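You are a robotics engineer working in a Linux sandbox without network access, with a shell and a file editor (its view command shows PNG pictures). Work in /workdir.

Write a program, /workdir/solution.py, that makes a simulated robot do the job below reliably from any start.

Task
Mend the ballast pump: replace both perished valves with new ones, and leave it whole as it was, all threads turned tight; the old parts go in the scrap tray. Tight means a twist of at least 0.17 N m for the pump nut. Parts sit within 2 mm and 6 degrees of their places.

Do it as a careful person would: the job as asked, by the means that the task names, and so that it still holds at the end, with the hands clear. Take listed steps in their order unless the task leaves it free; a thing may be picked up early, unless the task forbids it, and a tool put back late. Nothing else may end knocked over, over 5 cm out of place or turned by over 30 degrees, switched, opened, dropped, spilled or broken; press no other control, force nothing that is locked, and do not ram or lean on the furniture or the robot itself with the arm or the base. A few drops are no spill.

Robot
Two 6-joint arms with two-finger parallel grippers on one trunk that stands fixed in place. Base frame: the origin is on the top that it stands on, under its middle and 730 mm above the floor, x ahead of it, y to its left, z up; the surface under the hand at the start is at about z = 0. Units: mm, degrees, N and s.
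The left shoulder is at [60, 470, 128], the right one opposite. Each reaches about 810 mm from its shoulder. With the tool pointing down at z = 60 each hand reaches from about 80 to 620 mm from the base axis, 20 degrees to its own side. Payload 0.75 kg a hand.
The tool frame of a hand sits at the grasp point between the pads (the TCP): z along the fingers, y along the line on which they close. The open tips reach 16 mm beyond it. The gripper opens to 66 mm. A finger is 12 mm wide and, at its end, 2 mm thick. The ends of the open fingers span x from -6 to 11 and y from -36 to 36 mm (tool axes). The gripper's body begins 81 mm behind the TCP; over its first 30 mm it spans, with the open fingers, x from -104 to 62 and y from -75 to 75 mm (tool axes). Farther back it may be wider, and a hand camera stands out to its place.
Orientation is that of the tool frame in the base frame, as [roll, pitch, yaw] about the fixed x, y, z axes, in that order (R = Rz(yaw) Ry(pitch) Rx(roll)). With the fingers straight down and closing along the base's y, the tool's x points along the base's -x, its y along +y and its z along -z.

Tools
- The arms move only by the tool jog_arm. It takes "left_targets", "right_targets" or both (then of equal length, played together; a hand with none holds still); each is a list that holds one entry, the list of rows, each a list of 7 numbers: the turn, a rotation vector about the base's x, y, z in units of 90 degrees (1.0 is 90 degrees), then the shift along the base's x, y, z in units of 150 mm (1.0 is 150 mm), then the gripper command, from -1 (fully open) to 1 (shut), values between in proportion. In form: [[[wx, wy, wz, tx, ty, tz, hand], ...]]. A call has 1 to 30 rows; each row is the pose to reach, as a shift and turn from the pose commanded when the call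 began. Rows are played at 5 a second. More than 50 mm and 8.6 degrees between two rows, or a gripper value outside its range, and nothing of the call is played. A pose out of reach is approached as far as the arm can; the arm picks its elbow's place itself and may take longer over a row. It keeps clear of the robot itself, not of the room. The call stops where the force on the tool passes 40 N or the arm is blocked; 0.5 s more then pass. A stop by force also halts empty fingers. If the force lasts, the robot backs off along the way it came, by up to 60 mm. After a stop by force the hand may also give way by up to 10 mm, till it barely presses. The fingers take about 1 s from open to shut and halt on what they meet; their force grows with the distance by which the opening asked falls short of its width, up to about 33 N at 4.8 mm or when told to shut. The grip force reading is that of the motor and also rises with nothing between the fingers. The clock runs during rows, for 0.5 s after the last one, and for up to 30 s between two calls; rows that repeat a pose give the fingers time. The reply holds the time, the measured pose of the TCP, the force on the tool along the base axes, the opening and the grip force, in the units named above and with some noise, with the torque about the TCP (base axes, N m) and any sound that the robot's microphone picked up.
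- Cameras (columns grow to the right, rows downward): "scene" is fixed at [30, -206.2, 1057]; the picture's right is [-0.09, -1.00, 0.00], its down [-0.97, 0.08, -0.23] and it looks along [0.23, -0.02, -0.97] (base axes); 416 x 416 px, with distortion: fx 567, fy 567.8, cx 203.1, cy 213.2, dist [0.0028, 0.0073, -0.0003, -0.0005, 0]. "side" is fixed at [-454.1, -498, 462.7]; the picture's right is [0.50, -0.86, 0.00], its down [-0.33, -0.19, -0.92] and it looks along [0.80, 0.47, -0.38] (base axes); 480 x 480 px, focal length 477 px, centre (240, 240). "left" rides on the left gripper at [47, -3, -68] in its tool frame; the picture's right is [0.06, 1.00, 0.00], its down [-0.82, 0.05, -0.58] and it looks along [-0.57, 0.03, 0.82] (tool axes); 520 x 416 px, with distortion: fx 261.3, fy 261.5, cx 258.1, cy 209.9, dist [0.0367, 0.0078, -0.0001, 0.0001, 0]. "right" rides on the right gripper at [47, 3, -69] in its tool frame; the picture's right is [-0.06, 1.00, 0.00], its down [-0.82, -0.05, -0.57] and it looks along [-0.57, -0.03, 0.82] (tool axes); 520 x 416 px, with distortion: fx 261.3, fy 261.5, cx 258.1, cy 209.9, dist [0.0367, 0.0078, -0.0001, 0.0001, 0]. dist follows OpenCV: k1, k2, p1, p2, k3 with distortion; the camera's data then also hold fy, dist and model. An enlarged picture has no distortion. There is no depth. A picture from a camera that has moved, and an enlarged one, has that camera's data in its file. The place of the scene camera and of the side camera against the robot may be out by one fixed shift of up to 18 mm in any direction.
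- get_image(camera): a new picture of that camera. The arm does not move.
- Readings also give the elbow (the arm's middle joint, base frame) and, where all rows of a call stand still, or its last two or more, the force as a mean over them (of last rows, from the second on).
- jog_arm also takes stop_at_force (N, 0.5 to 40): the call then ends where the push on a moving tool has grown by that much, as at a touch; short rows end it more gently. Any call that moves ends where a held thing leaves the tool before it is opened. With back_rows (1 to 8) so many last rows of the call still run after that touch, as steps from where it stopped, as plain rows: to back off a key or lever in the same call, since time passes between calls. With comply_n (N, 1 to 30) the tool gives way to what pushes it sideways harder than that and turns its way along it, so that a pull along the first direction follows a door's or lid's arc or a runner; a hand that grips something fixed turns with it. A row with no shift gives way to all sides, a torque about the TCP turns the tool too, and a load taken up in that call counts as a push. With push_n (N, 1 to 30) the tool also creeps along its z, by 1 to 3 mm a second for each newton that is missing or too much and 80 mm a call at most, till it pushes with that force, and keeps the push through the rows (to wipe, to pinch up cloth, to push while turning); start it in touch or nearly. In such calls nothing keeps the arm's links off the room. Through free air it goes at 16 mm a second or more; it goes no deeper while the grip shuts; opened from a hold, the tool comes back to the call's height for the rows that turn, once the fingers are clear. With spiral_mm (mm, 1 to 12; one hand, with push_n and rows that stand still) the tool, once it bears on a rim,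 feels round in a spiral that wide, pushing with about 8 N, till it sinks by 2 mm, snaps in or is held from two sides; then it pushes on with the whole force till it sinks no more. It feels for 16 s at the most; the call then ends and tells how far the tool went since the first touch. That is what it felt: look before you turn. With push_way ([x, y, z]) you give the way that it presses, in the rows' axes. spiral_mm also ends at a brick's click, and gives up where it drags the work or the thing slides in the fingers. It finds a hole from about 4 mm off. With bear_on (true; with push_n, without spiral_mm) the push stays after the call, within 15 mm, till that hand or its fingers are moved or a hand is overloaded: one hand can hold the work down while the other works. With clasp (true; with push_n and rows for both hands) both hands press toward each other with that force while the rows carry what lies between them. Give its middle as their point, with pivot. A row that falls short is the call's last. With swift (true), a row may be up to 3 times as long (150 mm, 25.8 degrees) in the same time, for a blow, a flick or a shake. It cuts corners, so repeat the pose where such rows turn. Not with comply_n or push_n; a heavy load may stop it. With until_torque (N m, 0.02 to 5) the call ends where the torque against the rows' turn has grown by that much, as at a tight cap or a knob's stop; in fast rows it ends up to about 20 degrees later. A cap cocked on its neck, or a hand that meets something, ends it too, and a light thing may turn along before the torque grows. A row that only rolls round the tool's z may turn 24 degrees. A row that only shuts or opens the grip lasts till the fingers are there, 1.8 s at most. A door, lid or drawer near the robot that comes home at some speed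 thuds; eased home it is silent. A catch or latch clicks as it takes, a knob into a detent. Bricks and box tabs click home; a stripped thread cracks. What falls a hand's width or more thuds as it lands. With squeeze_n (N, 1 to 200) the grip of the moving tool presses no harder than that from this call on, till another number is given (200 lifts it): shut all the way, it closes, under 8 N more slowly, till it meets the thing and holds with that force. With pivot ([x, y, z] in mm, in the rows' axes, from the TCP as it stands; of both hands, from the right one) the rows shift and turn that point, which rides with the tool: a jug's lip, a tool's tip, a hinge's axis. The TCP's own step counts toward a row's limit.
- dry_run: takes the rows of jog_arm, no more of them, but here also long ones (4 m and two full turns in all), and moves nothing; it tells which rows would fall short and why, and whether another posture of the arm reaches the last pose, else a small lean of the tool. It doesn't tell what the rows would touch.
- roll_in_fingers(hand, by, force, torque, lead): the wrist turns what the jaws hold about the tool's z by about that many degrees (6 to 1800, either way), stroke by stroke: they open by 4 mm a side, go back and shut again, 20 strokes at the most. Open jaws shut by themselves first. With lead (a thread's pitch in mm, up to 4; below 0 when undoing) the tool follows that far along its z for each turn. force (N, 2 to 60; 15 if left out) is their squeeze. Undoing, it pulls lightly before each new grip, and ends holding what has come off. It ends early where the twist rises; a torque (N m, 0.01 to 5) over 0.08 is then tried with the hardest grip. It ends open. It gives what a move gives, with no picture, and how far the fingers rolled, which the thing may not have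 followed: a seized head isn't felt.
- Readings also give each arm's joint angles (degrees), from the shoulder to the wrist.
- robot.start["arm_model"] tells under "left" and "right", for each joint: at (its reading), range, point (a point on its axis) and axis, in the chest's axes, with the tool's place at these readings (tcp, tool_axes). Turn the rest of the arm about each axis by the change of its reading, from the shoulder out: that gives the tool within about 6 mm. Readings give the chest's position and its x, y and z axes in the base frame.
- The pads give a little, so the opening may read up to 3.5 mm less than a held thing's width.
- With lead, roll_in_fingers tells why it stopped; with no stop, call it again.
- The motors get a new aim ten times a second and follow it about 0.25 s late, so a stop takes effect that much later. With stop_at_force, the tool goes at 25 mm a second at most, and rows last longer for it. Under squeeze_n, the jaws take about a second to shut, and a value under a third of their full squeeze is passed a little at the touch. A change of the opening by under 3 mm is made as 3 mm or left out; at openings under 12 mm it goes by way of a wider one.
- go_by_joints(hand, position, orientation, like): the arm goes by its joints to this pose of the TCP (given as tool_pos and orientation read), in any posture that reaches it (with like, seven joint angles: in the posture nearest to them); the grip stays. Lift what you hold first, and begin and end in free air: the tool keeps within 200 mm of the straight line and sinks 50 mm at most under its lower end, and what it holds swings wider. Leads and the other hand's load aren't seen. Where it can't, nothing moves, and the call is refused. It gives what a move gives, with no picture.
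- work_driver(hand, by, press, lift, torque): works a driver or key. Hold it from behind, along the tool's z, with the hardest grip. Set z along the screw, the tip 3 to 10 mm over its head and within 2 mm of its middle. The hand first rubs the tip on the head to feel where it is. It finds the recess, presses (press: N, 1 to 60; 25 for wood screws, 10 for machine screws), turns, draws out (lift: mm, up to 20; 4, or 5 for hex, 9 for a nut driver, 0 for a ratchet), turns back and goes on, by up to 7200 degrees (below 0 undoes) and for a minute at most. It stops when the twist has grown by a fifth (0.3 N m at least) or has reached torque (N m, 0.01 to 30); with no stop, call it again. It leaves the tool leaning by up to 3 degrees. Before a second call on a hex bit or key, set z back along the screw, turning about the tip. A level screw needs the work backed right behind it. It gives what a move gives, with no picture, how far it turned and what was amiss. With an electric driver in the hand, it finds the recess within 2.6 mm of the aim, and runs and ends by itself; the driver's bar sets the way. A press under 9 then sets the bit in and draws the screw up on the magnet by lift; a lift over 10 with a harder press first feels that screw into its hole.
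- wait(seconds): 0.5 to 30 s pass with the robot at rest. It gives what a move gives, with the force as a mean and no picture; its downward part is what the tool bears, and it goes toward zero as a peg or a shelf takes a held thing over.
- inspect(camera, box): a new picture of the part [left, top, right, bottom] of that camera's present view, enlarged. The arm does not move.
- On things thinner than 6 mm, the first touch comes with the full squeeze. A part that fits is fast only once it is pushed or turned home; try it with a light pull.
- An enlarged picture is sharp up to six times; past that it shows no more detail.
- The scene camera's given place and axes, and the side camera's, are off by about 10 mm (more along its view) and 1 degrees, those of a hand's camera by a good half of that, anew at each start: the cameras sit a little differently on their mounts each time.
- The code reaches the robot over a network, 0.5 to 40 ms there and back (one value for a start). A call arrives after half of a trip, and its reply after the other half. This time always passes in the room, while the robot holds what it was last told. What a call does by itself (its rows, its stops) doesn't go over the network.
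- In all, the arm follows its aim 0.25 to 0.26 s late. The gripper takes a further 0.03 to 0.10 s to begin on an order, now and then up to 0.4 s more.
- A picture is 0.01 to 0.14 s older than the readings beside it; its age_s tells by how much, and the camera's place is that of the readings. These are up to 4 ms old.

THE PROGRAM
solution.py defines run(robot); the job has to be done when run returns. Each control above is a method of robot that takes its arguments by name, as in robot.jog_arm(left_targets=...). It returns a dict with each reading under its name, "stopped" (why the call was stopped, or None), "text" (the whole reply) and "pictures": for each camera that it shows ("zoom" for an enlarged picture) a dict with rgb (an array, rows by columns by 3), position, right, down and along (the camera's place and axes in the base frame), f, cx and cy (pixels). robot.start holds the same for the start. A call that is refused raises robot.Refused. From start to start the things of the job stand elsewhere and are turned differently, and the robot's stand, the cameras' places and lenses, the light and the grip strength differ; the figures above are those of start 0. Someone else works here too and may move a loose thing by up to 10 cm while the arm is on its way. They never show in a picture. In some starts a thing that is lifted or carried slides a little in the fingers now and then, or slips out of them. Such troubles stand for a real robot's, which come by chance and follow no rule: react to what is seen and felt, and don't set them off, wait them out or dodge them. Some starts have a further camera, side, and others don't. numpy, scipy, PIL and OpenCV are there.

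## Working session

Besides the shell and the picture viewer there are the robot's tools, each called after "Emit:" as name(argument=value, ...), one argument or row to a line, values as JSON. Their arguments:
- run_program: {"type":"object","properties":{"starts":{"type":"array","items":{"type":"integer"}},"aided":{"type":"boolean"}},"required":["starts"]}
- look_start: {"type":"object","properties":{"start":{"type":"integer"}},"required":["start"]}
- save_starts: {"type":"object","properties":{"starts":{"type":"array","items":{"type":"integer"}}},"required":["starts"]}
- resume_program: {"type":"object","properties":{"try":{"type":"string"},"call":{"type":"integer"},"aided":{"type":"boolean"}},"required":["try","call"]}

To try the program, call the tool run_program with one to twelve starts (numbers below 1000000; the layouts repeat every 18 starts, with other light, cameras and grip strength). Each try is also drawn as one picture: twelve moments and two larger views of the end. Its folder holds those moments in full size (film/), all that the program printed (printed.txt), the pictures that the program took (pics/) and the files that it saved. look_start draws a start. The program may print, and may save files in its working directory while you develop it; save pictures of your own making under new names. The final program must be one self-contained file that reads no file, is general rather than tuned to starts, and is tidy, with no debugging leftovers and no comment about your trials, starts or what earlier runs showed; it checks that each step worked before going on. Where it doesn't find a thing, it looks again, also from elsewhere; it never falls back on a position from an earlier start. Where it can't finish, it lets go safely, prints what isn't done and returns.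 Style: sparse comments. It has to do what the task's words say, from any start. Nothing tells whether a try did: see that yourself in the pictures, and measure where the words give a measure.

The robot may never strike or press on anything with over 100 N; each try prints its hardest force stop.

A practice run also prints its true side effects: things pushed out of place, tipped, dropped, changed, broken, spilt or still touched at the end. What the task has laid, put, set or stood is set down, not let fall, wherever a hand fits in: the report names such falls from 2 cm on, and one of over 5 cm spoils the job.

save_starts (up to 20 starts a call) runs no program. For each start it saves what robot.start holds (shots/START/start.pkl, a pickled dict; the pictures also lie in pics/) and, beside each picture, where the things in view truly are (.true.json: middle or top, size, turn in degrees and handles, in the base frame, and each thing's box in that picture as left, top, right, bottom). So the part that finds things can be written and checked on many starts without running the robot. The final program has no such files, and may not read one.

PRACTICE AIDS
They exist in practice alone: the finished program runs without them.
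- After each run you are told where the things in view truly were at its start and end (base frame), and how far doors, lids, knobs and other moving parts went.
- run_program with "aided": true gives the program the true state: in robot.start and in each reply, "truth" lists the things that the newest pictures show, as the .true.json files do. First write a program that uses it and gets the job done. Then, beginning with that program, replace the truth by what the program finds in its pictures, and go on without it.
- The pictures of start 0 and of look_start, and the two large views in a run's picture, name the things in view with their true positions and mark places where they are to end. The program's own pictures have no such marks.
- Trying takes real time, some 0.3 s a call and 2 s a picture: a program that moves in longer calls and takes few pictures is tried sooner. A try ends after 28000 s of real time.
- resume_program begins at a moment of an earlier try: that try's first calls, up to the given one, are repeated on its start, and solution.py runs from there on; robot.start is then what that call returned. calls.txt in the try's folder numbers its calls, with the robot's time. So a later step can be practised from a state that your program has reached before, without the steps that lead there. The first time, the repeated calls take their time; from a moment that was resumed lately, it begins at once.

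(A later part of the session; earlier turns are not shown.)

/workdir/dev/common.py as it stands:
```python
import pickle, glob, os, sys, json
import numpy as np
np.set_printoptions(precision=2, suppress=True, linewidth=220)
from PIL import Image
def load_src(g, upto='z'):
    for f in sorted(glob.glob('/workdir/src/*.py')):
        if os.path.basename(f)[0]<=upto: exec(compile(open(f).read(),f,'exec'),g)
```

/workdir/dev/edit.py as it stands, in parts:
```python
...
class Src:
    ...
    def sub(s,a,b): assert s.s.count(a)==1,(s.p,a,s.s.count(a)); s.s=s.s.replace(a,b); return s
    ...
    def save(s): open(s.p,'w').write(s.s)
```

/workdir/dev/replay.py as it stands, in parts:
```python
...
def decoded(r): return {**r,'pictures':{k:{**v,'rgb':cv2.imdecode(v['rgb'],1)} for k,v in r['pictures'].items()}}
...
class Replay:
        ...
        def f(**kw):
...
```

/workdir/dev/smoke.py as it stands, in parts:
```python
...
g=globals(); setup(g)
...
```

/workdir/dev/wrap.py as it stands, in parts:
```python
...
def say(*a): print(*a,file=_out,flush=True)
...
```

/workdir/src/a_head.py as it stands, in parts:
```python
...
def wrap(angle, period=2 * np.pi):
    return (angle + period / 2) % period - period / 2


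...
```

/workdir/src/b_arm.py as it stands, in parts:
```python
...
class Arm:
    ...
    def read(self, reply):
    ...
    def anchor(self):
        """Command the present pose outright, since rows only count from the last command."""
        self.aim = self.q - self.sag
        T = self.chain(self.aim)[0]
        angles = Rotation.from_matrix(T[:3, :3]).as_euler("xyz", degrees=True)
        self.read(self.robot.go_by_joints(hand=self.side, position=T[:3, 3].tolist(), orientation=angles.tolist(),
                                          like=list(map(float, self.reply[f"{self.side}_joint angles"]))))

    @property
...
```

```bash
cd /workdir && cat src/d_sight.py
```

```text
# ---------------------------------------------------------------- pictures

def tint(rgb):
    r, g, b = np.moveaxis(np.log(rgb + 6.0), -1, 0)
    return np.stack([(r + g + b) / 3, r - g, b - g], -1)


def mat_tint(pictures):
    """The commonest greenish tint."""
    tints = np.vstack([tint(picture.soft[::4, ::4]).reshape(-1, 3) for picture in pictures])
    tints = tints[(tints[:, 1] + tints[:, 2] < -0.12) & (tints[:, 0] > 3.8)]
    if len(tints) < 100:
        raise Trouble("the mat is not in view")
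    centre = np.median(tints, 0)
    for width in (0.15, 0.08, 0.04):
        weight = np.exp(-((tints - centre)[:, 1:] ** 2).sum(1) / width ** 2)
        centre = weight @ tints / weight.sum()
    return centre


def resemblance(tints, paint):
    """From 0 to 1: how like the paint these tints are."""
    mean = np.array(PAINTS[paint])
    width = np.r_[0.7, 0.05 + 0.2 * abs(mean[1:])]
    return np.exp(-(((tints - mean) / width) ** 2).sum(-1) / 2)


def colour_step(inside, outside):
    """Weights that turn the change of tint across an edge into 1; and for metal, which may look dark or
    glare, the weight of any brightness step and the part of that step that doesn't count."""
    if {inside, outside} == {"steel", "white"}:
        return 0, 0, 0, 3.0, 0
    change = np.subtract(PAINTS[outside], PAINTS[inside])
    weighted = change * (0.15, 1, 1)
    return *weighted / (weighted @ change), 1.5 * (inside == "brass"), 0.4


class Picture:
    def __init__(self, data):
        self.soft = cv2.GaussianBlur(np.asarray(data["rgb"], np.float32), (0, 0), 0.6)
        self.size = np.array(self.soft.shape[1::-1])
        self.focal = np.array([data["f"], data.get("fy", data["f"])], float)
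        self.centre = np.array([data["cx"], data["cy"]], float)
        self.k = np.asarray(data.get("dist", np.zeros(5)), float)[:2]
        self.camera = pose(data["position"], turn_of(np.c_[data["right"], data["down"], data["along"]]))
        self.mat = np.zeros(3)
        self.wedges = []

    @property
    def eye(self):
        return self.camera[:3, 3]

    def pixels(self, points):
        points = carry(inverse(self.camera), points)
        x = points[..., :2] / np.maximum(points[..., 2:], 1e-3)
        r2 = np.minimum((x ** 2).sum(-1, keepdims=True), 9)
        return x * (1 + self.k[0] * r2 + self.k[1] * r2 ** 2) * self.focal + self.centre

    def rays(self, pixels):
        x = bent = (np.asarray(pixels, float) - self.centre) / self.focal
        for _ in range(4):
            r2 = (x ** 2).sum(-1, keepdims=True)
            x = bent / (1 + self.k[0] * r2 + self.k[1] * r2 ** 2)
        return unit(np.concatenate([x, np.ones_like(x[..., :1])], -1)) @ self.camera[:3, :3].T

    def ground(self, pixels, z):
        """Where the pixels' rays come down to height z."""
        rays = self.rays(pixels)
        return self.eye + rays * (z - self.eye[2]) / np.minimum(rays[..., 2:], -0.05)

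    def colours(self, pixels):
        at = np.clip(pixels - 0.5, -1, 2000).astype(np.float32).reshape(len(pixels), -1, 2)
        found = cv2.remap(self.soft, at[..., 0], at[..., 1], cv2.INTER_LINEAR, borderMode=cv2.BORDER_REPLICATE)
        return found.reshape(*pixels.shape[:-1], 3)

    def tints(self, pixels):
        return tint(self.colours(pixels)) - self.mat

    def clear(self, pixels, margin=4.0):
        """Which pixels lie inside the picture and off the fingers."""
        ok = ((pixels > margin) & (pixels < self.size - margin)).all(-1)
        rays = self.rays(np.clip(pixels, 0, self.size)) @ self.camera[:3, :3]
        for planes in self.wedges:
            ok &= (rays @ planes.T).max(-1) > margin / self.focal[0]
        return ok


class Trace:
    """The visible outline of a shape in a picture, with the colour step expected across it."""

    def __init__(self, picture, shape, T, others):
        solids, found = moved(shape, T), []
        for k, solid in enumerate(solids):
            if solid.traced:
                step = 4 * np.linalg.norm(solid.at[:3, 3] - picture.eye) / picture.focal[0]
                p, t, n = solid.outline(picture.eye, step)
                found.append([p, t, n, np.full(len(p), k)])
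        p, t, n, owner = map(np.concatenate, zip(*found))
        at = picture.pixels(p)
        along = unit(picture.pixels(p + 0.1 * t) - at)
        normal = np.c_[along[:, 1], -along[:, 0]]
        normal *= np.sign(((picture.pixels(p + 0.1 * n) - at) * normal).sum(1))[:, None]
        keep = picture.clear(at)
        p, at, normal, owner = p[keep], at[keep], normal[keep], owner[keep]

        solids += list(others)
        probes = at[:, None] + np.array([-3, -1.2, 1.2, 3])[:, None] * normal[:, None]
        met = cast(solids, picture.eye, picture.rays(probes))
        seen = np.array([solid.paint for solid in solids] + ["mat"])[met]
        keep = ((met[:, 1] == owner) & (seen[:, 0] == seen[:, 1]) & (seen[:, 2] == seen[:, 3])
                & (seen[:, 1] != seen[:, 2]))
        self.points, self.at, self.normal = carry(inverse(T), p[keep]), at[keep], normal[keep]
        self.steps = np.reshape([colour_step(*sides) for sides in seen[keep, 1:3]], (-1, 1, 5))

    def response(self, change):
        """How well changes of tint (one row per outline point) match the expected step."""
        gloss = self.steps[..., 3] * np.maximum(abs(change[..., 0]) - self.steps[..., 4], 0)
        return (change * self.steps[..., :3]).sum(-1) + gloss

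    def slide(self, picture, reach):
        """The shift in the picture, within reach pixels, that best lays the outline on edges."""
        shifts = lattice(*[np.arange(-reach, reach + 0.1, 1.0 if reach < 15 else 2.0)] * 2)
        at, side = self.at[:, None] + shifts, 2.5 * self.normal[:, None]
        score = np.clip(self.response(picture.tints(at + side) - picture.tints(at - side)), 0, 0.7).mean(0)
        return shifts[np.argmax(score - 0.02 * (shifts ** 2).sum(1) / reach ** 2)]

    def offsets(self, picture, reach):
        """Distance along each normal to the edge found there, and the strength of that edge."""
        steps = np.arange(-2 * reach - 6, 2 * reach + 7) / 2
        colours = picture.colours(self.at[:, None] + steps[:, None] * self.normal[:, None])
        tints = tint(colours)
        response = self.response(tints[:, 9:-3] - tints[:, 3:-9])
        best = np.argmax(np.minimum(response, 0.8 + 0.2 * response) * (1 - 0.4 * (steps[6:-6] / reach) ** 2), 1)
        rows = np.arange(len(best))
        strength = np.where((best > 0) & (best < 4 * reach), response[rows, best], 0)
        window = colours[rows[:, None], best[:, None] + np.arange(2, 11)]
        span = window[:, -1] - window[:, 0]
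        share = np.einsum("nkc,nc->nk", window - window[:, :1], span) / ((span ** 2).sum(1)[:, None] + 1)
        return steps[best + 6] + 2.25 - np.clip(share, 0, 1).sum(1) / 2, strength


class Fit:
    """The pose of a shape that lays its outline on the picture's edges.

    slack is the uncertainty of guess along and about the shape's own axes; count is the
    number of outline points that found their edge, and share their part of all.
    A single straight edge counts for nothing."""

    def __init__(self, picture, shape, guess, slack, others=(), reach=8):
        self.pose, self.share, self.count = guess, 0.0, 0
        self.guess, self.prior = guess, np.diag(1 / slack ** 2)
        for span in (reach, 6, 4, 3, 3) if reach > 6 else (reach, 3, 3):
            trace = self.trace = Trace(picture, shape, self.pose, others)
            if len(trace.at) < 8:
                return
            if span > 6:
                offsets = trace.normal @ trace.slide(picture, reach)
                self.settle(picture, offsets, np.ones(len(offsets)), 3 + abs(offsets).max(), stiff=True)
            else:
                offsets, strength = trace.offsets(picture, span)
                weight = np.clip((strength - 0.12) / 0.4, 0, 1)
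                miss = self.settle(picture, offsets, weight, max(span / 4, 0.6))
        self.good = (weight > 0.1) & (abs(miss) < 1.0)
        if self.good.any() and np.linalg.norm(trace.normal[self.good].mean(0)) < 0.95:
            self.share, self.count = self.good.mean(), int(self.good.sum())

    def settle(self, picture, offsets, weight, width, stiff=False):
        trace = self.trace
        aim = (trace.at * trace.normal).sum(1) + offsets
        noise = 0.35 * np.sqrt(1 + len(aim) / 30)
        prior = self.prior + (np.diag(1 / spread(1e3, 1.0) ** 2) if stiff else 0)

        def misses(step):
            points = carry(self.pose @ pose(step[:3], step[3:]), trace.points)
            return (picture.pixels(points) * trace.normal).sum(1) - aim

        for scale in (3, 3, 1, 1, 1, 1):
            miss, slope = linearised(misses, np.zeros(6))
            w = weight / (1 + (miss / (scale * width)) ** 2) ** 2 / noise ** 2
            pull = (slope.T * w) @ miss + prior @ six(inverse(self.guess) @ self.pose)
            step = -np.linalg.solve((slope.T * w) @ slope + prior, pull)
            self.pose = self.pose @ pose(step[:3], step[3:])
        return misses(np.zeros(6))


def likeness(picture, shape, T, others=(), reach=0.0):
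    """How well the colours agree with the shape at T, shifted by up to reach mm; and that shifted pose."""
    solids = moved(shape, T)
    box = picture.pixels(corners(solids))
    low, high = np.clip([box.min(0), box.max(0)], 0, picture.size)
    margin = 2 + 0.12 * (high - low).max()
    pixels = lattice(*np.linspace(low - margin, high + margin, 26).T)
    pixels = pixels[picture.clear(pixels)]
    met = cast(solids + list(others), picture.eye, picture.rays(pixels))
    own = (met >= 0) & (met < len(solids))
    if own.sum() < 25:
        return 0.0, T
    middle = solids[0].at[:3, 3]
    moves = lattice(*[np.linspace(-reach, reach, 11 if reach else 1)] * 2, [0])
    tints = picture.tints(pixels[:, None] + picture.pixels(middle + moves) - picture.pixels(middle))
    paints = np.array([solid.paint for solid in solids])[met[own]]
    names, counts = np.unique(paints[paints != "hole"], return_counts=True)
    inside = [resemblance(tints[own][paints == name], name).mean(0) for name in names]
    score = np.average(inside, 0, np.sqrt(counts))
    if (met < 0).any():
        score -= resemblance(tints[met < 0], solids[0].paint).mean(0)
    return score.max(), shifted(T, *moves[score.argmax()])


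def sightings(picture, shape, rests, others=()):
    """Poses in which the shape may stand in the picture, each with its likeness.

    rests are the poses to try, at the origin, the likelier first. They are moved to each patch of the
    shape's main colour that the other solids do not account for, on top of what lies under it."""
    main, middle = shape[0], (rests[0] @ shape[0].at)[:3, 3]
    pixels = lattice(*[np.arange(n) + 0.5 for n in picture.size[::-1]])[:, ::-1].reshape(*picture.size[::-1], 2)
    tints = picture.tints(pixels)
    mask = (resemblance(tints, main.paint) > 0.3) & picture.clear(pixels, 1)
    alike = [solid for solid in others if resemblance(np.array(PAINTS[solid.paint]), main.paint) > 0.2]
    mask[mask] = cast(grown(alike, 4), picture.eye, picture.rays(pixels[mask])) < 0
    mask = cv2.morphologyEx(mask.astype(np.uint8), cv2.MORPH_OPEN, np.ones((2, 2)))
    _, labels, stats, centres = cv2.connectedComponentsWithStats(mask)
    size = np.ptp(corners(shape), axis=0)
    found = []
    for label in range(1, len(stats)):
        place = picture.ground(centres[label] + 0.5, middle[2])
        scale = picture.focal[0] / np.linalg.norm(place - picture.eye)
        if not (0.15 < stats[label, 4] / (size[0] * size[1] * scale ** 2) < 5 and in_reach(place)):
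            continue
        patch = (labels == label).astype(np.uint8)
        border = cv2.dilate(patch, np.ones((13, 13))) > cv2.dilate(patch, np.ones((5, 5)))
        known = cast(others, picture.eye, picture.rays(pixels[border])) >= 0
        if np.maximum(resemblance(tints[border], "mat"), known).mean() < 0.15:
            continue
        for solid in others:
            over = picture.ground(centres[label] + 0.5, top_of(solid) + middle[2])
            if place[2] < over[2] < 110 and solid.distance(over - (0, 0, middle[2] + 1)) < 0:
                place = over
        scored = [likeness(picture, shape, shifted(rest, *(place - carry(rest, main.at[:3, 3]))), others,
                           0.25 * size.max()) for rest in rests]
        found.append(scored[np.argmax([score - 0.03 * k / len(rests) for k, (score, _) in enumerate(scored)])])
    return found


def ridge_turn(picture, T):
    """How far the duckbill of the valve at T is turned from the y axis, in an enlarged picture."""
    wedge = np.array([(x * half, y * 3.2, z) for half, z in ((3.2, 16.5), (0.65, 23))
                      for x, y in ((1, 1), (-1, 1), (-1, -1), (1, -1))])
    edges = np.array([pair for k in range(4) for pair in ((k, (k + 1) % 4), (k + 4, (k + 1) % 4 + 4), (k, k + 4))])
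    scale = picture.focal[0] / np.linalg.norm(picture.eye - T[:3, 3])
    shifts = lattice(*[np.linspace(-0.5, 0.5, 9) * scale] * 2)
    turns, scores = np.arange(-90, 90, 1.5) * DEG, []
    for turn in turns:
        start, end = picture.pixels(carry(T @ flat(0, 0, 0, turn), wedge))[edges.T]
        at = start[:, None] + np.linspace(0.1, 0.9, 12)[:, None] * (end - start)[:, None]
        at = (at[:, :, None] + shifts).reshape(len(edges), -1, 2)
        side = 2 * unit(end - start)[:, None, ::-1] * (1, -1)
        step = (picture.tints(at + side) - picture.tints(at - side))[..., 0].reshape(len(edges), 12, -1)
        scores.append((np.linalg.norm(end - start, axis=1) @ np.sqrt(abs(step.mean(1)))).max())
    return turns[np.argmax(scores)]


def in_reach(point):
    return -90 < point[0] < 520 and -480 < point[1] < 160


# ---------------------------------------------------------------- the hand

def finger_edges(width):
    """For each finger, the corners of its outline as the hand camera sees it, in tool axes."""
    y = width / 2 - 0.12
    points = np.array([(15.5, y + 17.9, -20), (8.3, y + 1.8, 16), (8.3, y, 16), (-1.6, y, 16), (-19.8, y + 5.1, -34)])
    return [points * (1, -1, 1), points]


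def finger_wedges(mount, width):
    wedges = []
    for points in finger_edges(width):
        seen = carry(inverse(mount), points)
        planes = unit(np.cross(seen[:-1], seen[1:]))
        wedges.append(planes * -np.sign(planes @ seen.mean(0))[:, None])
    return wedges


def hull(opening):
    """Points on the underside of the hand, in tool axes."""
    levels = [(16, (-2, 9), 2), (6, (-6, 11), 6.5), (-6, (-10, 2, 13), 12), (-20, (-15, 0, 16), 18),
              (-40, (-22, 0, 20), 27), (-60, (-25, 0, 23), 35)]
    finger = np.vstack([lattice(xs, opening / 2 + np.array([1.6 - z / 10, out]), [z]) for z, xs, out in levels])
    body = lattice(np.linspace(-104, 62, 14), np.linspace(-75, 75, 13), [-81])
    return np.vstack([finger, finger * (1, -1, 1), body, lattice((35, 60), (-18, 0, 24), [-60])])


def fit_mount(pictures, width, nominal):
    """The hand camera's pose on the tool, from the outline of the fingers in its pictures."""
    def outline(error):
        pictures[0].camera = nudged(nominal, error)
        points, normals = [], []
        for sign, edge in zip((-1, 1), finger_edges(width)):
            for k, n in ((0, 30), (2, 8), (3, 30)):
                share = np.linspace(0.06, 0.94, n)[:, None] + np.array([0, 0.01])[:, None, None]
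                at, ahead = pictures[0].pixels(edge[k] + share * (edge[k + 1] - edge[k]))
                points.append(at)
                normals.append(unit(ahead - at)[:, ::-1] * (-sign, sign))
        return np.vstack(points), np.vstack(normals)

    slack, error = spread(6, 0.5), np.zeros(6)
    for reach in (45, 30, 16, 8, 4, 2, 2):
        at, normal = outline(error)
        steps = np.arange(-2 * reach - 6, 2 * reach + 7) / 2
        across = at[:, None] + steps[:, None] * normal[:, None]
        grey = np.median([picture.colours(across).mean(-1) for picture in pictures], 0)
        rise = np.log(grey[:, 10:-2] + 8) - np.log(grey[:, 2:-10] + 8)
        best = rise.argmax(1)
        window = np.take_along_axis(grey, best[:, None] + np.arange(1, 12), 1)
        share = (window - window[:, :1]) / np.maximum(window[:, -1:] - window[:, :1], 1)
        edge = at + normal * (steps[best + 6] + 2.75 - np.clip(share, 0, 1).sum(1) / 2)[:, None]
        ok = (rise.max(1) > 0.3) & ((edge > 5) & (edge < pictures[0].size - 5)).all(1)
        for scale in (2.0, 1.0, 0.4, 0.2):
            miss, slope = linearised(lambda e: ((outline(e)[0] - edge) * normal).sum(1)[ok], error)
            w = 4 / (1 + (miss / (scale * reach)) ** 2) ** 2
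            error = error - np.linalg.solve((slope.T * w) @ slope + np.diag(slack ** -2.0),
                                            (slope.T * w) @ miss + error / slack ** 2)
    if (abs(miss) < 0.8).sum() < 0.5 * len(at):
        raise Trouble("the fingers are not seen clearly")
    return nudged(nominal, error)
```

```bash
cd /workdir && cat dev/wrap.py dev/smoke.py dev/replay.py dev/stats.py dev/x3.py
```

```text
# ======================================================================= dev wrapper
import pickle, time, sys, traceback, os
np.set_printoptions(precision=2, suppress=True, linewidth=220)
S6=np.array([1,1,1,DEG,DEG,DEG])
_out=open(globals().get('LOGNAME','log.txt'),'w')
def say(*a): print(*a,file=_out,flush=True)
def fm(v,n=1): return '['+' '.join(f'{x:.{n}f}' for x in np.ravel(v))+']'
def pf(T): return fm(T[:3,3])+' t'+fm(T[:2,2]/DEG)+' y%.1f'%(yaw_of(T)/DEG)
_J=[None]; _depth=[0]
class Proxy:
    def __init__(s,robot): s.r=robot; s.start=robot.start; s.Refused=robot.Refused; s.n=0; s.truth=None; s.f=None if type(robot).__name__=='Replay' else open('calls.pkl','wb'); s.keep(('start',{},robot.start))
    def keep(s,c):
        if s.f is None: return
        r=dict(c[2]); r['pictures']={k:{**v,'rgb':cv2.imencode('.png',np.asarray(v['rgb'],np.uint8))[1]} for k,v in r.get('pictures',{}).items()}
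        pickle.dump((c[0],c[1],r),s.f); s.f.flush()
    def __getattr__(s,name):
        def f(**k):
            r=getattr(s.r,name)(**k); s.n+=1; s.keep((name,k,r)); s.truth=r.get('truth') or s.truth
            t=r.get('text','')
            for l in t.split('\n'):
                if any(w in l.lower() for w in('sound','click','thud','crack','heard','short','reach')): say('   !!',l[:200])
            return r
        return f
def _truth(name):
    j=_J[0]; return [(t['centre'],t['yaw'],t['tilt']) for t in (j.robot.truth or []) if name in t['name'] and 'centre' in t and 'gearbox' not in t['name']]
_jog=Arm.jog
def _logjog(s,aims,**o):
    r=_jog(s,aims,**o); j=_J[0]
    if j is not None and s is j.arm:
        P=inverse(j.pump); want=s.chain(aims[-1]+s.sag+s.offsets)[0]
        say('  '*_depth[0]+f'#{j.robot.n} {s.reply.get("time")}s',pf(P@s.pose),'j6 %.1f/%.1f'%(s.q[5]/DEG,aims[-1][5]/DEG),'F',fm(s.force),'T %.2f'%s.twist,'w',s.width,s.squeeze,o or '',r or '')
    return r
Arm.jog=_logjog
_fit=Fit.__init__
_quiet=[0]
def _logfit(s,picture,shape,guess,slack,others=(),reach=8):
    _fit(s,picture,shape,guess,slack,others,reach); j=_J[0]
    if _quiet[0] and 'LOUD' not in globals(): return
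    say('  '*_depth[0]+f'fit #{j.robot.n if j else 0} {shape[0].paint} share %.2f n %d'%(s.share,s.count),'d',fm(six(inverse(guess)@s.pose)/S6),'at',pf(s.pose))
    if 'ONFIT' in globals(): ONFIT(s,picture,shape,others)
Fit.__init__=_logfit
def _traced(name,f):
    def g(s,*a,**k):
        say('  '*_depth[0]+'>',name,*[x.name for x in a if isinstance(x,Part)]); _depth[0]+=1; t=time.process_time()
        try:
            r=f(s,*a,**k)
            for x in a:
                if isinstance(x,Part) and x.on: say('  '*_depth[0]+'=',name,x.name,x.stance,x.on,pf(x.at),r if isinstance(r,(bool,np.bool_,float)) else '','cpu %.1f'%(time.process_time()-t),_truth(x.name) if name in('locate','let_go','check_hold','spot_in','stroke','examine') else '')
            return r
        except Trouble as e: say('  '*_depth[0]+'TROUBLE in',name,e); raise
        finally: _depth[0]-=1
    return g
for _n,_f in list(vars(Job).items()):
    if callable(_f) and _n[0]!='_' and _n not in('steps','where','assembly','loose','placed','holds','turned','nut_grasp','persist','refresh','measure','solids','go','rise','over','overview','wound_back','travel','pump_views','all_on','clear_heights','was_bare','sighted','guesses'): setattr(Job,_n,_traced(_n,_f))
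_ex=Job.examine
def _exa(s,part,place):
    _quiet[0]+=1; t=time.process_time()
    try: r=_ex(s,part,place)
    finally: _quiet[0]-=1
    say('EXAM #%d'%s.robot.n,part.name,'near',fm(place[:3,3],0),'->',(part.stance,part.on,pf(s.where(part)@pose(part.shape[0].at[:3,3]))) if r else None,_truth(part.name),'cpu %.0f'%(time.process_time()-t)); return r
Job.examine=_exa
_ch=Job.check_hold
def _chk(s,part):
    g=part.gripped; r=_ch(s,part)
    if part.gripped is not g: say('SLID',part.name,'#%d'%s.robot.n,fm(six(part.gripped@inverse(g))/S6),fm(part.gripped[:3,3]-g[:3,3]))
    return r
Job.check_hold=_chk
_ti=Job.tighten
def _tig(s,nut):
    T=[]; j=s.arm.jog
    def jj(*a,**k): r=j(*a,**k); T.append(s.arm.twist*(s.arm.opening==0)); return r
    s.arm.jog=jj
    try: _ti(s,nut)
    finally: del s.arm.jog; say('TIGHT %.2f/%d'%(np.convolve(T,np.ones(3)/3).max(),np.count_nonzero(T)))
Job.tighten=_tig
class _P(pickle.Pickler):
    def persistent_id(s,o):
        if isinstance(o,Proxy): return 'robot'
        if isinstance(o,type) and globals().get(o.__name__) is o and o.__name__!='Rotation': return 'c'+o.__name__
        for n in('PLATE','HEAD','BAR','NUT','TRAY'):
            if o is globals()[n]: return 'c'+n
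def load_job(path,robot):
    class U(pickle.Unpickler):
        def persistent_load(s,i): return robot if i=='robot' else globals()[i[1:]]
    return U(open(path,'rb')).load()
def run(robot):
    robot=Proxy(robot); first=0; res=globals().get('RESUME'); status='ok'
    if res:
        job,n=load_job(f'/workdir/runs/{res[0]}/step{res[1]}.pkl',robot); first=res[1]; robot.n=n
    else: job=Job(robot)
    _J[0]=job
    try:
        for k,(text,step,args) in enumerate(job.steps()):
            if k<first: continue
            if k>=globals().get('LAST',99): break
            if robot.f: _P(open(f'step{k}.pkl','wb')).dump((job,robot.n))
            say(f'==== STEP {k} at call {robot.n}: {text}')
            job.persist(step,args)
            if k==0: say('mount',pf(job.eye.mount),'offsets',fm(job.arm.offsets/DEG,2),'pump',pf(job.pump))
        if robot.f: _P(open(f'step{k if k>=globals().get("LAST",99) else k+1}.pkl','wb')).dump((job,robot.n))
        if 'EXTRA' in globals(): EXTRA(job)
        elif 'LAST' not in globals(): job.withdraw()
    except Exception as e:
        status=f'step {k} {type(e).__name__}: {e}'; say(traceback.format_exc())
        if type(robot.r).__name__=='Replay': raise
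        job.eye.look(); robot.get_image(camera='scene')
    say('END',status); print('END',status)
"""python3 dev/smoke.py RUN step... : run steps on logged replies with a perfect arm, to catch plain errors"""
import sys; sys.path.insert(0,'/workdir/dev')
from replay import *
g=globals(); setup(g)
for step in map(int,sys.argv[2:]):
    job,R=job_at(g,sys.argv[1],step)
    text,fn,args=list(job.steps())[step]
    try: fn(*args); print(step,'ok')
    except (Done,Trouble) as e: print(step,'END',e)
"""python3 dev/replay.py RUN [step] [last] : run the current source on a logged try"""
import sys; sys.path.insert(0,'/workdir/dev')
from common import *
import cv2
def load_calls(run):
    f=open(f'/workdir/runs/{run}/calls.pkl','rb'); C=[]
    while True:
        try: C.append(pickle.load(f))
        except EOFError: return C
def decoded(r): return {**r,'pictures':{k:{**v,'rgb':cv2.imdecode(v['rgb'],1)} for k,v in r['pictures'].items()}}
class Done(BaseException): pass
class Replay:
    replay=True
    class Refused(Exception): pass
    def __init__(s,run,k=0): s.C=load_calls(run); s.k=k; s.start=decoded(s.C[0][2])
    def __getattr__(s,name):
        def f(**kw):
            while True:
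                s.k+=1
                if s.k>=len(s.C): raise Done('log ended')
                if s.C[s.k][0]==name: return decoded(s.C[s.k][2])
                if name=='jog_arm': s.k-=1; j=s.k; 
                if name=='jog_arm':
                    while s.C[j][0]!='jog_arm' and j>0: j-=1
                    return decoded(s.C[j][2])
        return f
def overlay(g,picture,fit,shape,path,scale=2):
    im=np.clip(picture.soft,0,255).astype(np.uint8); im=cv2.resize(im,None,fx=scale,fy=scale,interpolation=cv2.INTER_CUBIC)
    if hasattr(fit,'good') and len(fit.good)==len(fit.trace.points):
        for p,ok in zip(picture.pixels(g['carry'](fit.pose,fit.trace.points)),fit.good): cv2.circle(im,tuple(int(v) for v in p*scale),1,(0,255,0) if ok else (255,0,0),-1)
    cv2.putText(im,'%s %.2f %d'%(shape[0].paint,fit.share,fit.count),(5,40),0,0.8,(255,255,0),2)
    Image.fromarray(im).save(path)
def setup(g):
    g['LOGNAME']='/tmp/replay.txt'; load_src(g); exec(compile(open('/workdir/dev/wrap.py').read(),'/workdir/dev/wrap.py','exec'),g)
def job_at(g,run,step):
    R=Replay(run); P=g['Proxy'](R); job,n=g['load_job'](f'/workdir/runs/{run}/step{step}.pkl',P)
    first=min(int(f[4:-4]) for f in os.listdir(f'/workdir/runs/{run}') if f.startswith('step'))
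    R.base=g['load_job'](f'/workdir/runs/{run}/step{first}.pkl',P)[1]; R.k=n-R.base; P.n=n; g['_J'][0]=job
    return job,R
if __name__=='__main__':
    g=globals(); setup(g); run_=sys.argv[1]; step=int(sys.argv[2]) if len(sys.argv)>2 else 0; last=int(sys.argv[3]) if len(sys.argv)>3 else step+1
    os.system('rm -rf /tmp/fits; mkdir -p /tmp/fits'); cnt=[0]
    job,R=job_at(g,run_,step)
    def ONFIT(f,p,shape,others): cnt[0]+=1; overlay(g,p,f,shape,f'/tmp/fits/{R.k+R.base:04d}_{cnt[0]:03d}.png')
    try:
        for k,(text,fn,args) in enumerate(job.steps()):
            if step<=k<last: say('==== STEP',k,text); fn(*args)
    except (Done,Trouble) as e: print('END',e)
"""per-run summary: tries per mount, troubles, slides"""
import sys,re,glob
for run in sorted(sum([glob.glob(f'/workdir/runs/{a}*') for a in sys.argv[1:]],[])):
    L=open(run+'/log.txt').read().split('\n'); out=[]; step=None; inm=False; tries=0; last=None; ev=[]; bills=0; strokes=0; Fmax=0
    for l in L:
        s=l.strip()
        if s.startswith('==== STEP'): step=int(s.split()[2])
        if s.startswith('> mount'): inm=True; tries=0
        if inm and s.startswith('> lower'): tries+=1
        if inm and s.startswith('> take'): pass
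        if s.startswith('= take'): tries=0
        if s.startswith('= mount') or s.startswith('TROUBLE in mount'): inm=False; out.append(f"{step}:{tries}")
        if s.startswith('TROUBLE'):
            m=s.split(' ',3)[3]
            if m!=last: ev.append(f'[{step}] {m}')
            last=m
        elif s.startswith('#'):
            last=None
            f=re.search(r'F \[(.*?)\]',s); Fmax=max(Fmax,abs(float(f.group(1).split()[2])))
            if 'stopped' in s and 'torque' not in s.split('stopped')[1]: ev.append(f'[{step}] '+s.split()[0]+' '+s.split('stopped')[1][-45:])
        if s.startswith('!!'): ev.append(f'[{step}] '+s[:90])
        if s.startswith('= locate') and 'False' in s: ev.append(f'[{step}] moved {s[9:70]}')
        if s.startswith('= bill_turn'): bills+=1
        if s.startswith('SLID') or s.startswith('EXAM'): ev.append(f'[{step}] '+s)
        if s.startswith('TIGHT'): out.append(s[6:])
    print(run.split('/')[-1],L[-2][:80],'| tries',' '.join(out),'| bills',bills,'Fz',Fmax)
    for e in ev: print('     ',e)
# practice only: let parts go during the lift
import random
_done=set(); _take0=Job.take; _rng=random.Random()
def _take(s,part):
    key=(id(part),part.spot is None)
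    if part.on=='hand' or key in _done or not globals().get('DROP',lambda s,p:True)(s,part): return _take0(s,part)
    _done.add(key); go=s.go; z0=[None]; H=_rng.uniform(*globals().get('DROPH',(25,42))); fell=[False]; origin=part.on
    def drop():
        fell[0]=True; s.arm.grip(s.arm.width+4); s.arm.grip(0); s.robot.wait(seconds=1.5); s.eye.look()
        say('SLID dropped',part.name,'from',origin,'%.0f'%(s.arm.pose[2,3]-z0[0]),_truth(part.name))
    def go2(*t,**o):
        if part.on=='hand' and z0[0] is None: z0[0]=s.arm.pose[2,3]
        go(*t,**o)
        if part.on=='hand' and not fell[0] and s.arm.pose[2,3]-z0[0]>H-5: drop()
    s.go=go2
    try: _take0(s,part)
    finally: del s.go
    if not fell[0]: go(shifted(s.arm.pose,z=z0[0]+H-s.arm.pose[2,3]),step=12); drop(); raise Trouble('dropped')
Job.take=_take
```

```bash
cd /workdir && python3 - <<'E'
import re
p='dev/replay.py'; s=open(p).read()
s=s.replace("""        def f(**kw):
            while True:
                s.k+=1""","""        def f(**kw):
            if name=='go_by_joints' and not (s.k+1<len(s.C) and s.C[s.k+1][0]==name):
                j=min(s.k,len(s.C)-1)
                while s.C[j][0]!='jog_arm' and j>0: j-=1
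                return decoded(s.C[j][2])
            while True:
                s.k+=1""")
s=s.replace("P.n=n; g['_J'][0]=job","P.n=n; g['_J'][0]=job; job.attempt=getattr(job,'attempt',0)")
open(p,'w').write(s)
E
ls runs | tail -30; time python3 dev/smoke.py 028_start1 0 1 3 5 6 8 10 11 13 15 2>&1 | tail -30
```

```text
020_start2
020_start5
020_start8
021_start11
022_start11
023_start11
024_start11
025_start11
026_start8
027_start11
027_start13
027_start14
027_start2
027_start5
027_start8
028_start101
028_start104
028_start106
028_start13
028_start90
028_start91
028_start92
028_start93
028_start95
028_start96
028_start98
028_start99
029_start13
029_start2
029_start96
Traceback (most recent call last):
  File "/workdir/dev/smoke.py", line 6, in <module>
    job,R=job_at(g,sys.argv[1],step)
          ~~~~~~^^^^^^^^^^^^^^^^^^^^
  File "/workdir/dev/replay.py", line 40, in job_at
    R=Replay(run); P=g['Proxy'](R); job,n=g['load_job'](f'/workdir/runs/{run}/step{step}.pkl',P)
  File "/workdir/dev/replay.py", line 15, in __init__
    def __init__(s,run,k=0): s.C=load_calls(run); s.k=k; s.start=decoded(s.C[0][2])
                                 ~~~~~~~~~~^^^^^
  File "/workdir/dev/replay.py", line 6, in load_calls
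    f=open(f'/workdir/runs/{run}/calls.pkl','rb'); C=[]
FileNotFoundError: [Errno 2] No such file or directory: '/workdir/runs/028_start1/calls.pkl'
real	0m0.385s
user	0m0.523s
sys	0m0.041s
```

```bash
cd /workdir && time python3 dev/smoke.py 028_start91 0 1 3 5 6 8 10 11 13 15 2>&1 | tail -30
```

```text
0 ok
1 ok
3 ok
5 ok
6 ok
8 ok
10 ok
11 ok
13 ok
15 ok
real	0m30.900s
user	0m30.443s
sys	0m0.704s
```

```bash
cd /workdir && cat runs/029_start13/printed.txt | head -60; tail -50 solution.py
```

```text
start mean [ 0.03  1.2  -0.63 -0.01  1.06  0.04] cos [ 0.05 -0.03  0.03 -0.23 -0.18  0.09] sin [ 0.21  0.   -0.03 -0.24  0.17  0.18] rms [0.06 0.09 0.11 0.07 0.11 0.27]
gbj took 0.8000000000000043 None lag [ 0.11 -0.02  0.91 -0.39 -0.22  0.18] F [-5.8 -5.2 -4.5] []
gbj mean [-0.    0.42  0.34 -0.11 -0.03 -0.04] cos [ 0.03  0.03 -0.02 -0.11  0.18 -0.04] sin [-0.06  0.02 -0.    0.3   0.12 -0.04] rms [0.06 0.09 0.09 0.1  0.11 0.27]
stop stopped in row 1 (right hand): the force on the tool changed by as much as was asked; the commanded pose now lies on the row's line, as far along as the tool got [0.6 0.9 0.9]
stop mean [-0.08  0.66 -0.7  -0.01  1.12 -0.02] cos [ 0.2  -0.03  0.37 -0.59 -0.58  0.18] sin [ 0.33  0.08 -0.42 -0.52  0.74  0.2 ] rms [0.08 0.25 0.18 0.07 0.1  0.2 ]
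gbj took 0.7999999999999972 None lag [ 0.09  1.04 -0.19 -0.32  0.49  0.08] F [2.8 3.9 2.7] []
gbj mean [-0.03  0.98  0.22 -0.    0.01 -0.02] cos [ 0.01 -0.01  0.03 -0.13  0.03  0.05] sin [-0.04  0.01 -0.01  0.29  0.13 -0.03] rms [0.03 0.02 0.04 0.09 0.14 0.24]
gbj took 0.7999999999999972 None lag [-0.16  0.86 -0.17  0.47  0.58 -0.2 ] F [2.6 3.6 3.9] []
gbj mean [ 0.01  0.82  0.34 -0.04 -0.02  0.06] cos [ 0.   -0.01  0.01 -0.09  0.18 -0.13] sin [-0.01  0.01 -0.01  0.19  0.14 -0.15] rms [0.04 0.03 0.03 0.11 0.17 0.24]
            part, way = way[:24], way[24:]
            stopped = self.play(part, 0 if way else hold, **options)
            if stopped:
                return stopped
        return None

    def settle(self, target, within, tries=4):
        """Move in free air until the tool is within so many mm sideways; after so many tries less will do."""
        for k in range(tries + 6):
            miss, limit = gap(self.pose, target), within * max(1, 1 + (k - tries) / 3)
            if (np.hypot(*miss[:2]) < limit and abs(miss[2]) < 2.5 * limit
                    and np.linalg.norm(miss[3:]) < max(limit, 0.5) * DEG):
                return
            if self.move(target) or self.force[2] > 12:
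                return

    def roll(self, angle, step=22 * DEG, **options):
        """Turn the last joint alone, to this angle; the others are told to stay where they are."""
        still, change = self.q - self.sag, np.r_[np.zeros(5), angle - self.q[5]]
        n = int(abs(change[5]) / step) + 1
        return self.jog([still + change * min(k, n) / n for k in range(n + 2)], **options)

    def grip(self, opening):
        self.opening = float(np.clip(opening, 0, OPEN))
        self.jog([self.q - self.sag] * 3)

np.set_printoptions(precision=2, suppress=True, linewidth=220)
def run(robot):
    arm=Arm(robot,'right')
    def rolls(tag):
        base=arm.aim.copy(); L=[]; A=[]
        for a in (-150,-90,-30,30,90,150,90,30,-30,-90,-150,-30):
            t=base.copy(); t[5]=a*DEG
            n=int(abs(t[5]-arm.aim[5])/(20*DEG))+1
            arm.jog([*np.linspace(arm.aim,t,n+1)[1:],t,t,t]); L.append((arm.q-arm.aim)/DEG); A.append(a*DEG)
        L=np.array(L); A=np.array(A); M=np.c_[np.ones(len(A)),np.cos(A),np.sin(A)]
        c=np.linalg.lstsq(M,L,rcond=None)[0]
        print(tag,'mean',c[0],'cos',c[1],'sin',c[2],'rms',(L-M@c).std(0))
    def joints(tag,lean=np.eye(4)):
        T=downward(*arm.pose[:3,3],yaw_of(arm.pose))
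        r=robot.go_by_joints(hand='right',position=T[:3,3].tolist(),orientation=Rotation.from_matrix(T[:3,:3]).as_euler('xyz',degrees=True).tolist(),like=list(arm.reply['right_joint angles']))
        t0=arm.reply['time']; arm.read(r); arm.aim=arm.solve(T@LEAN,arm.q)
        print(tag,'took',r['time']-t0,r['stopped'],'lag',(arm.q-arm.aim)/DEG,'F',arm.force,[l for l in r['text'].split('\n') if not l.startswith(('left','right','chest','time'))])
    arm.move(downward(300,-200,250,-90*DEG)); arm.settle(downward(300,-200,250,-90*DEG),1)
    rolls('start')
    joints('gbj'); rolls('gbj')
    print('stop',arm.move(shifted(arm.pose,x=-40,z=30),stop_at_force=0.5),arm.force); rolls('stop')
    joints('gbj'); rolls('gbj')
    arm.jog([arm.aim+np.r_[0,0,0,0,0,k*15*DEG] for k in range(8)]); 
    joints('gbj'); rolls('gbj')
```

```bash
cd /workdir && python3 - <<'E'
import sys; sys.path.insert(0,'dev')
from edit import Src
s=Src('src/b_arm.py')
s.sub('''        self.read(self.robot.go_by_joints(hand=self.side, position=T[:3, 3].tolist(), orientation=angles.tolist(),
                                          like=list(map(float, self.reply[f"{self.side}_joint angles"]))))
''','''        like = list(map(float, self.reply[f"{self.side}_joint angles"]))
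        with suppress(self.robot.Refused):
            self.read(self.robot.go_by_joints(hand=self.side, position=T[:3, 3].tolist(),
                                              orientation=angles.tolist(), like=like))
''').save()
Src('src/a_head.py').sub('import cv2\n','from contextlib import suppress\n\nimport cv2\n').save()
p='dev/wrap.py'; t=open(p).read()
t=t.replace("""            r=getattr(s.r,name)(**k); s.n+=1;""","""            try: r=getattr(s.r,name)(**k)
            except s.Refused as e: say('   !! REFUSED',name,str(e)[:150]); raise
            s.n+=1;""")
open(p,'w').write(t)
E
./mk.sh && head -14 solution.py
```

```text
"""Mend the ballast pump with the right arm.

The hand camera is fitted to shape models of the fingers, the pump and its parts; every
grip and every placing is aimed by these fits and checked afterwards.
Units: mm, N and, unless a name says degrees, radians. Poses are 4 x 4 matrices.
"""
from contextlib import suppress

import cv2
import numpy as np
from scipy.ndimage import maximum_filter1d
from scipy.spatial.transform import Rotation

DEG = np.pi / 180
```

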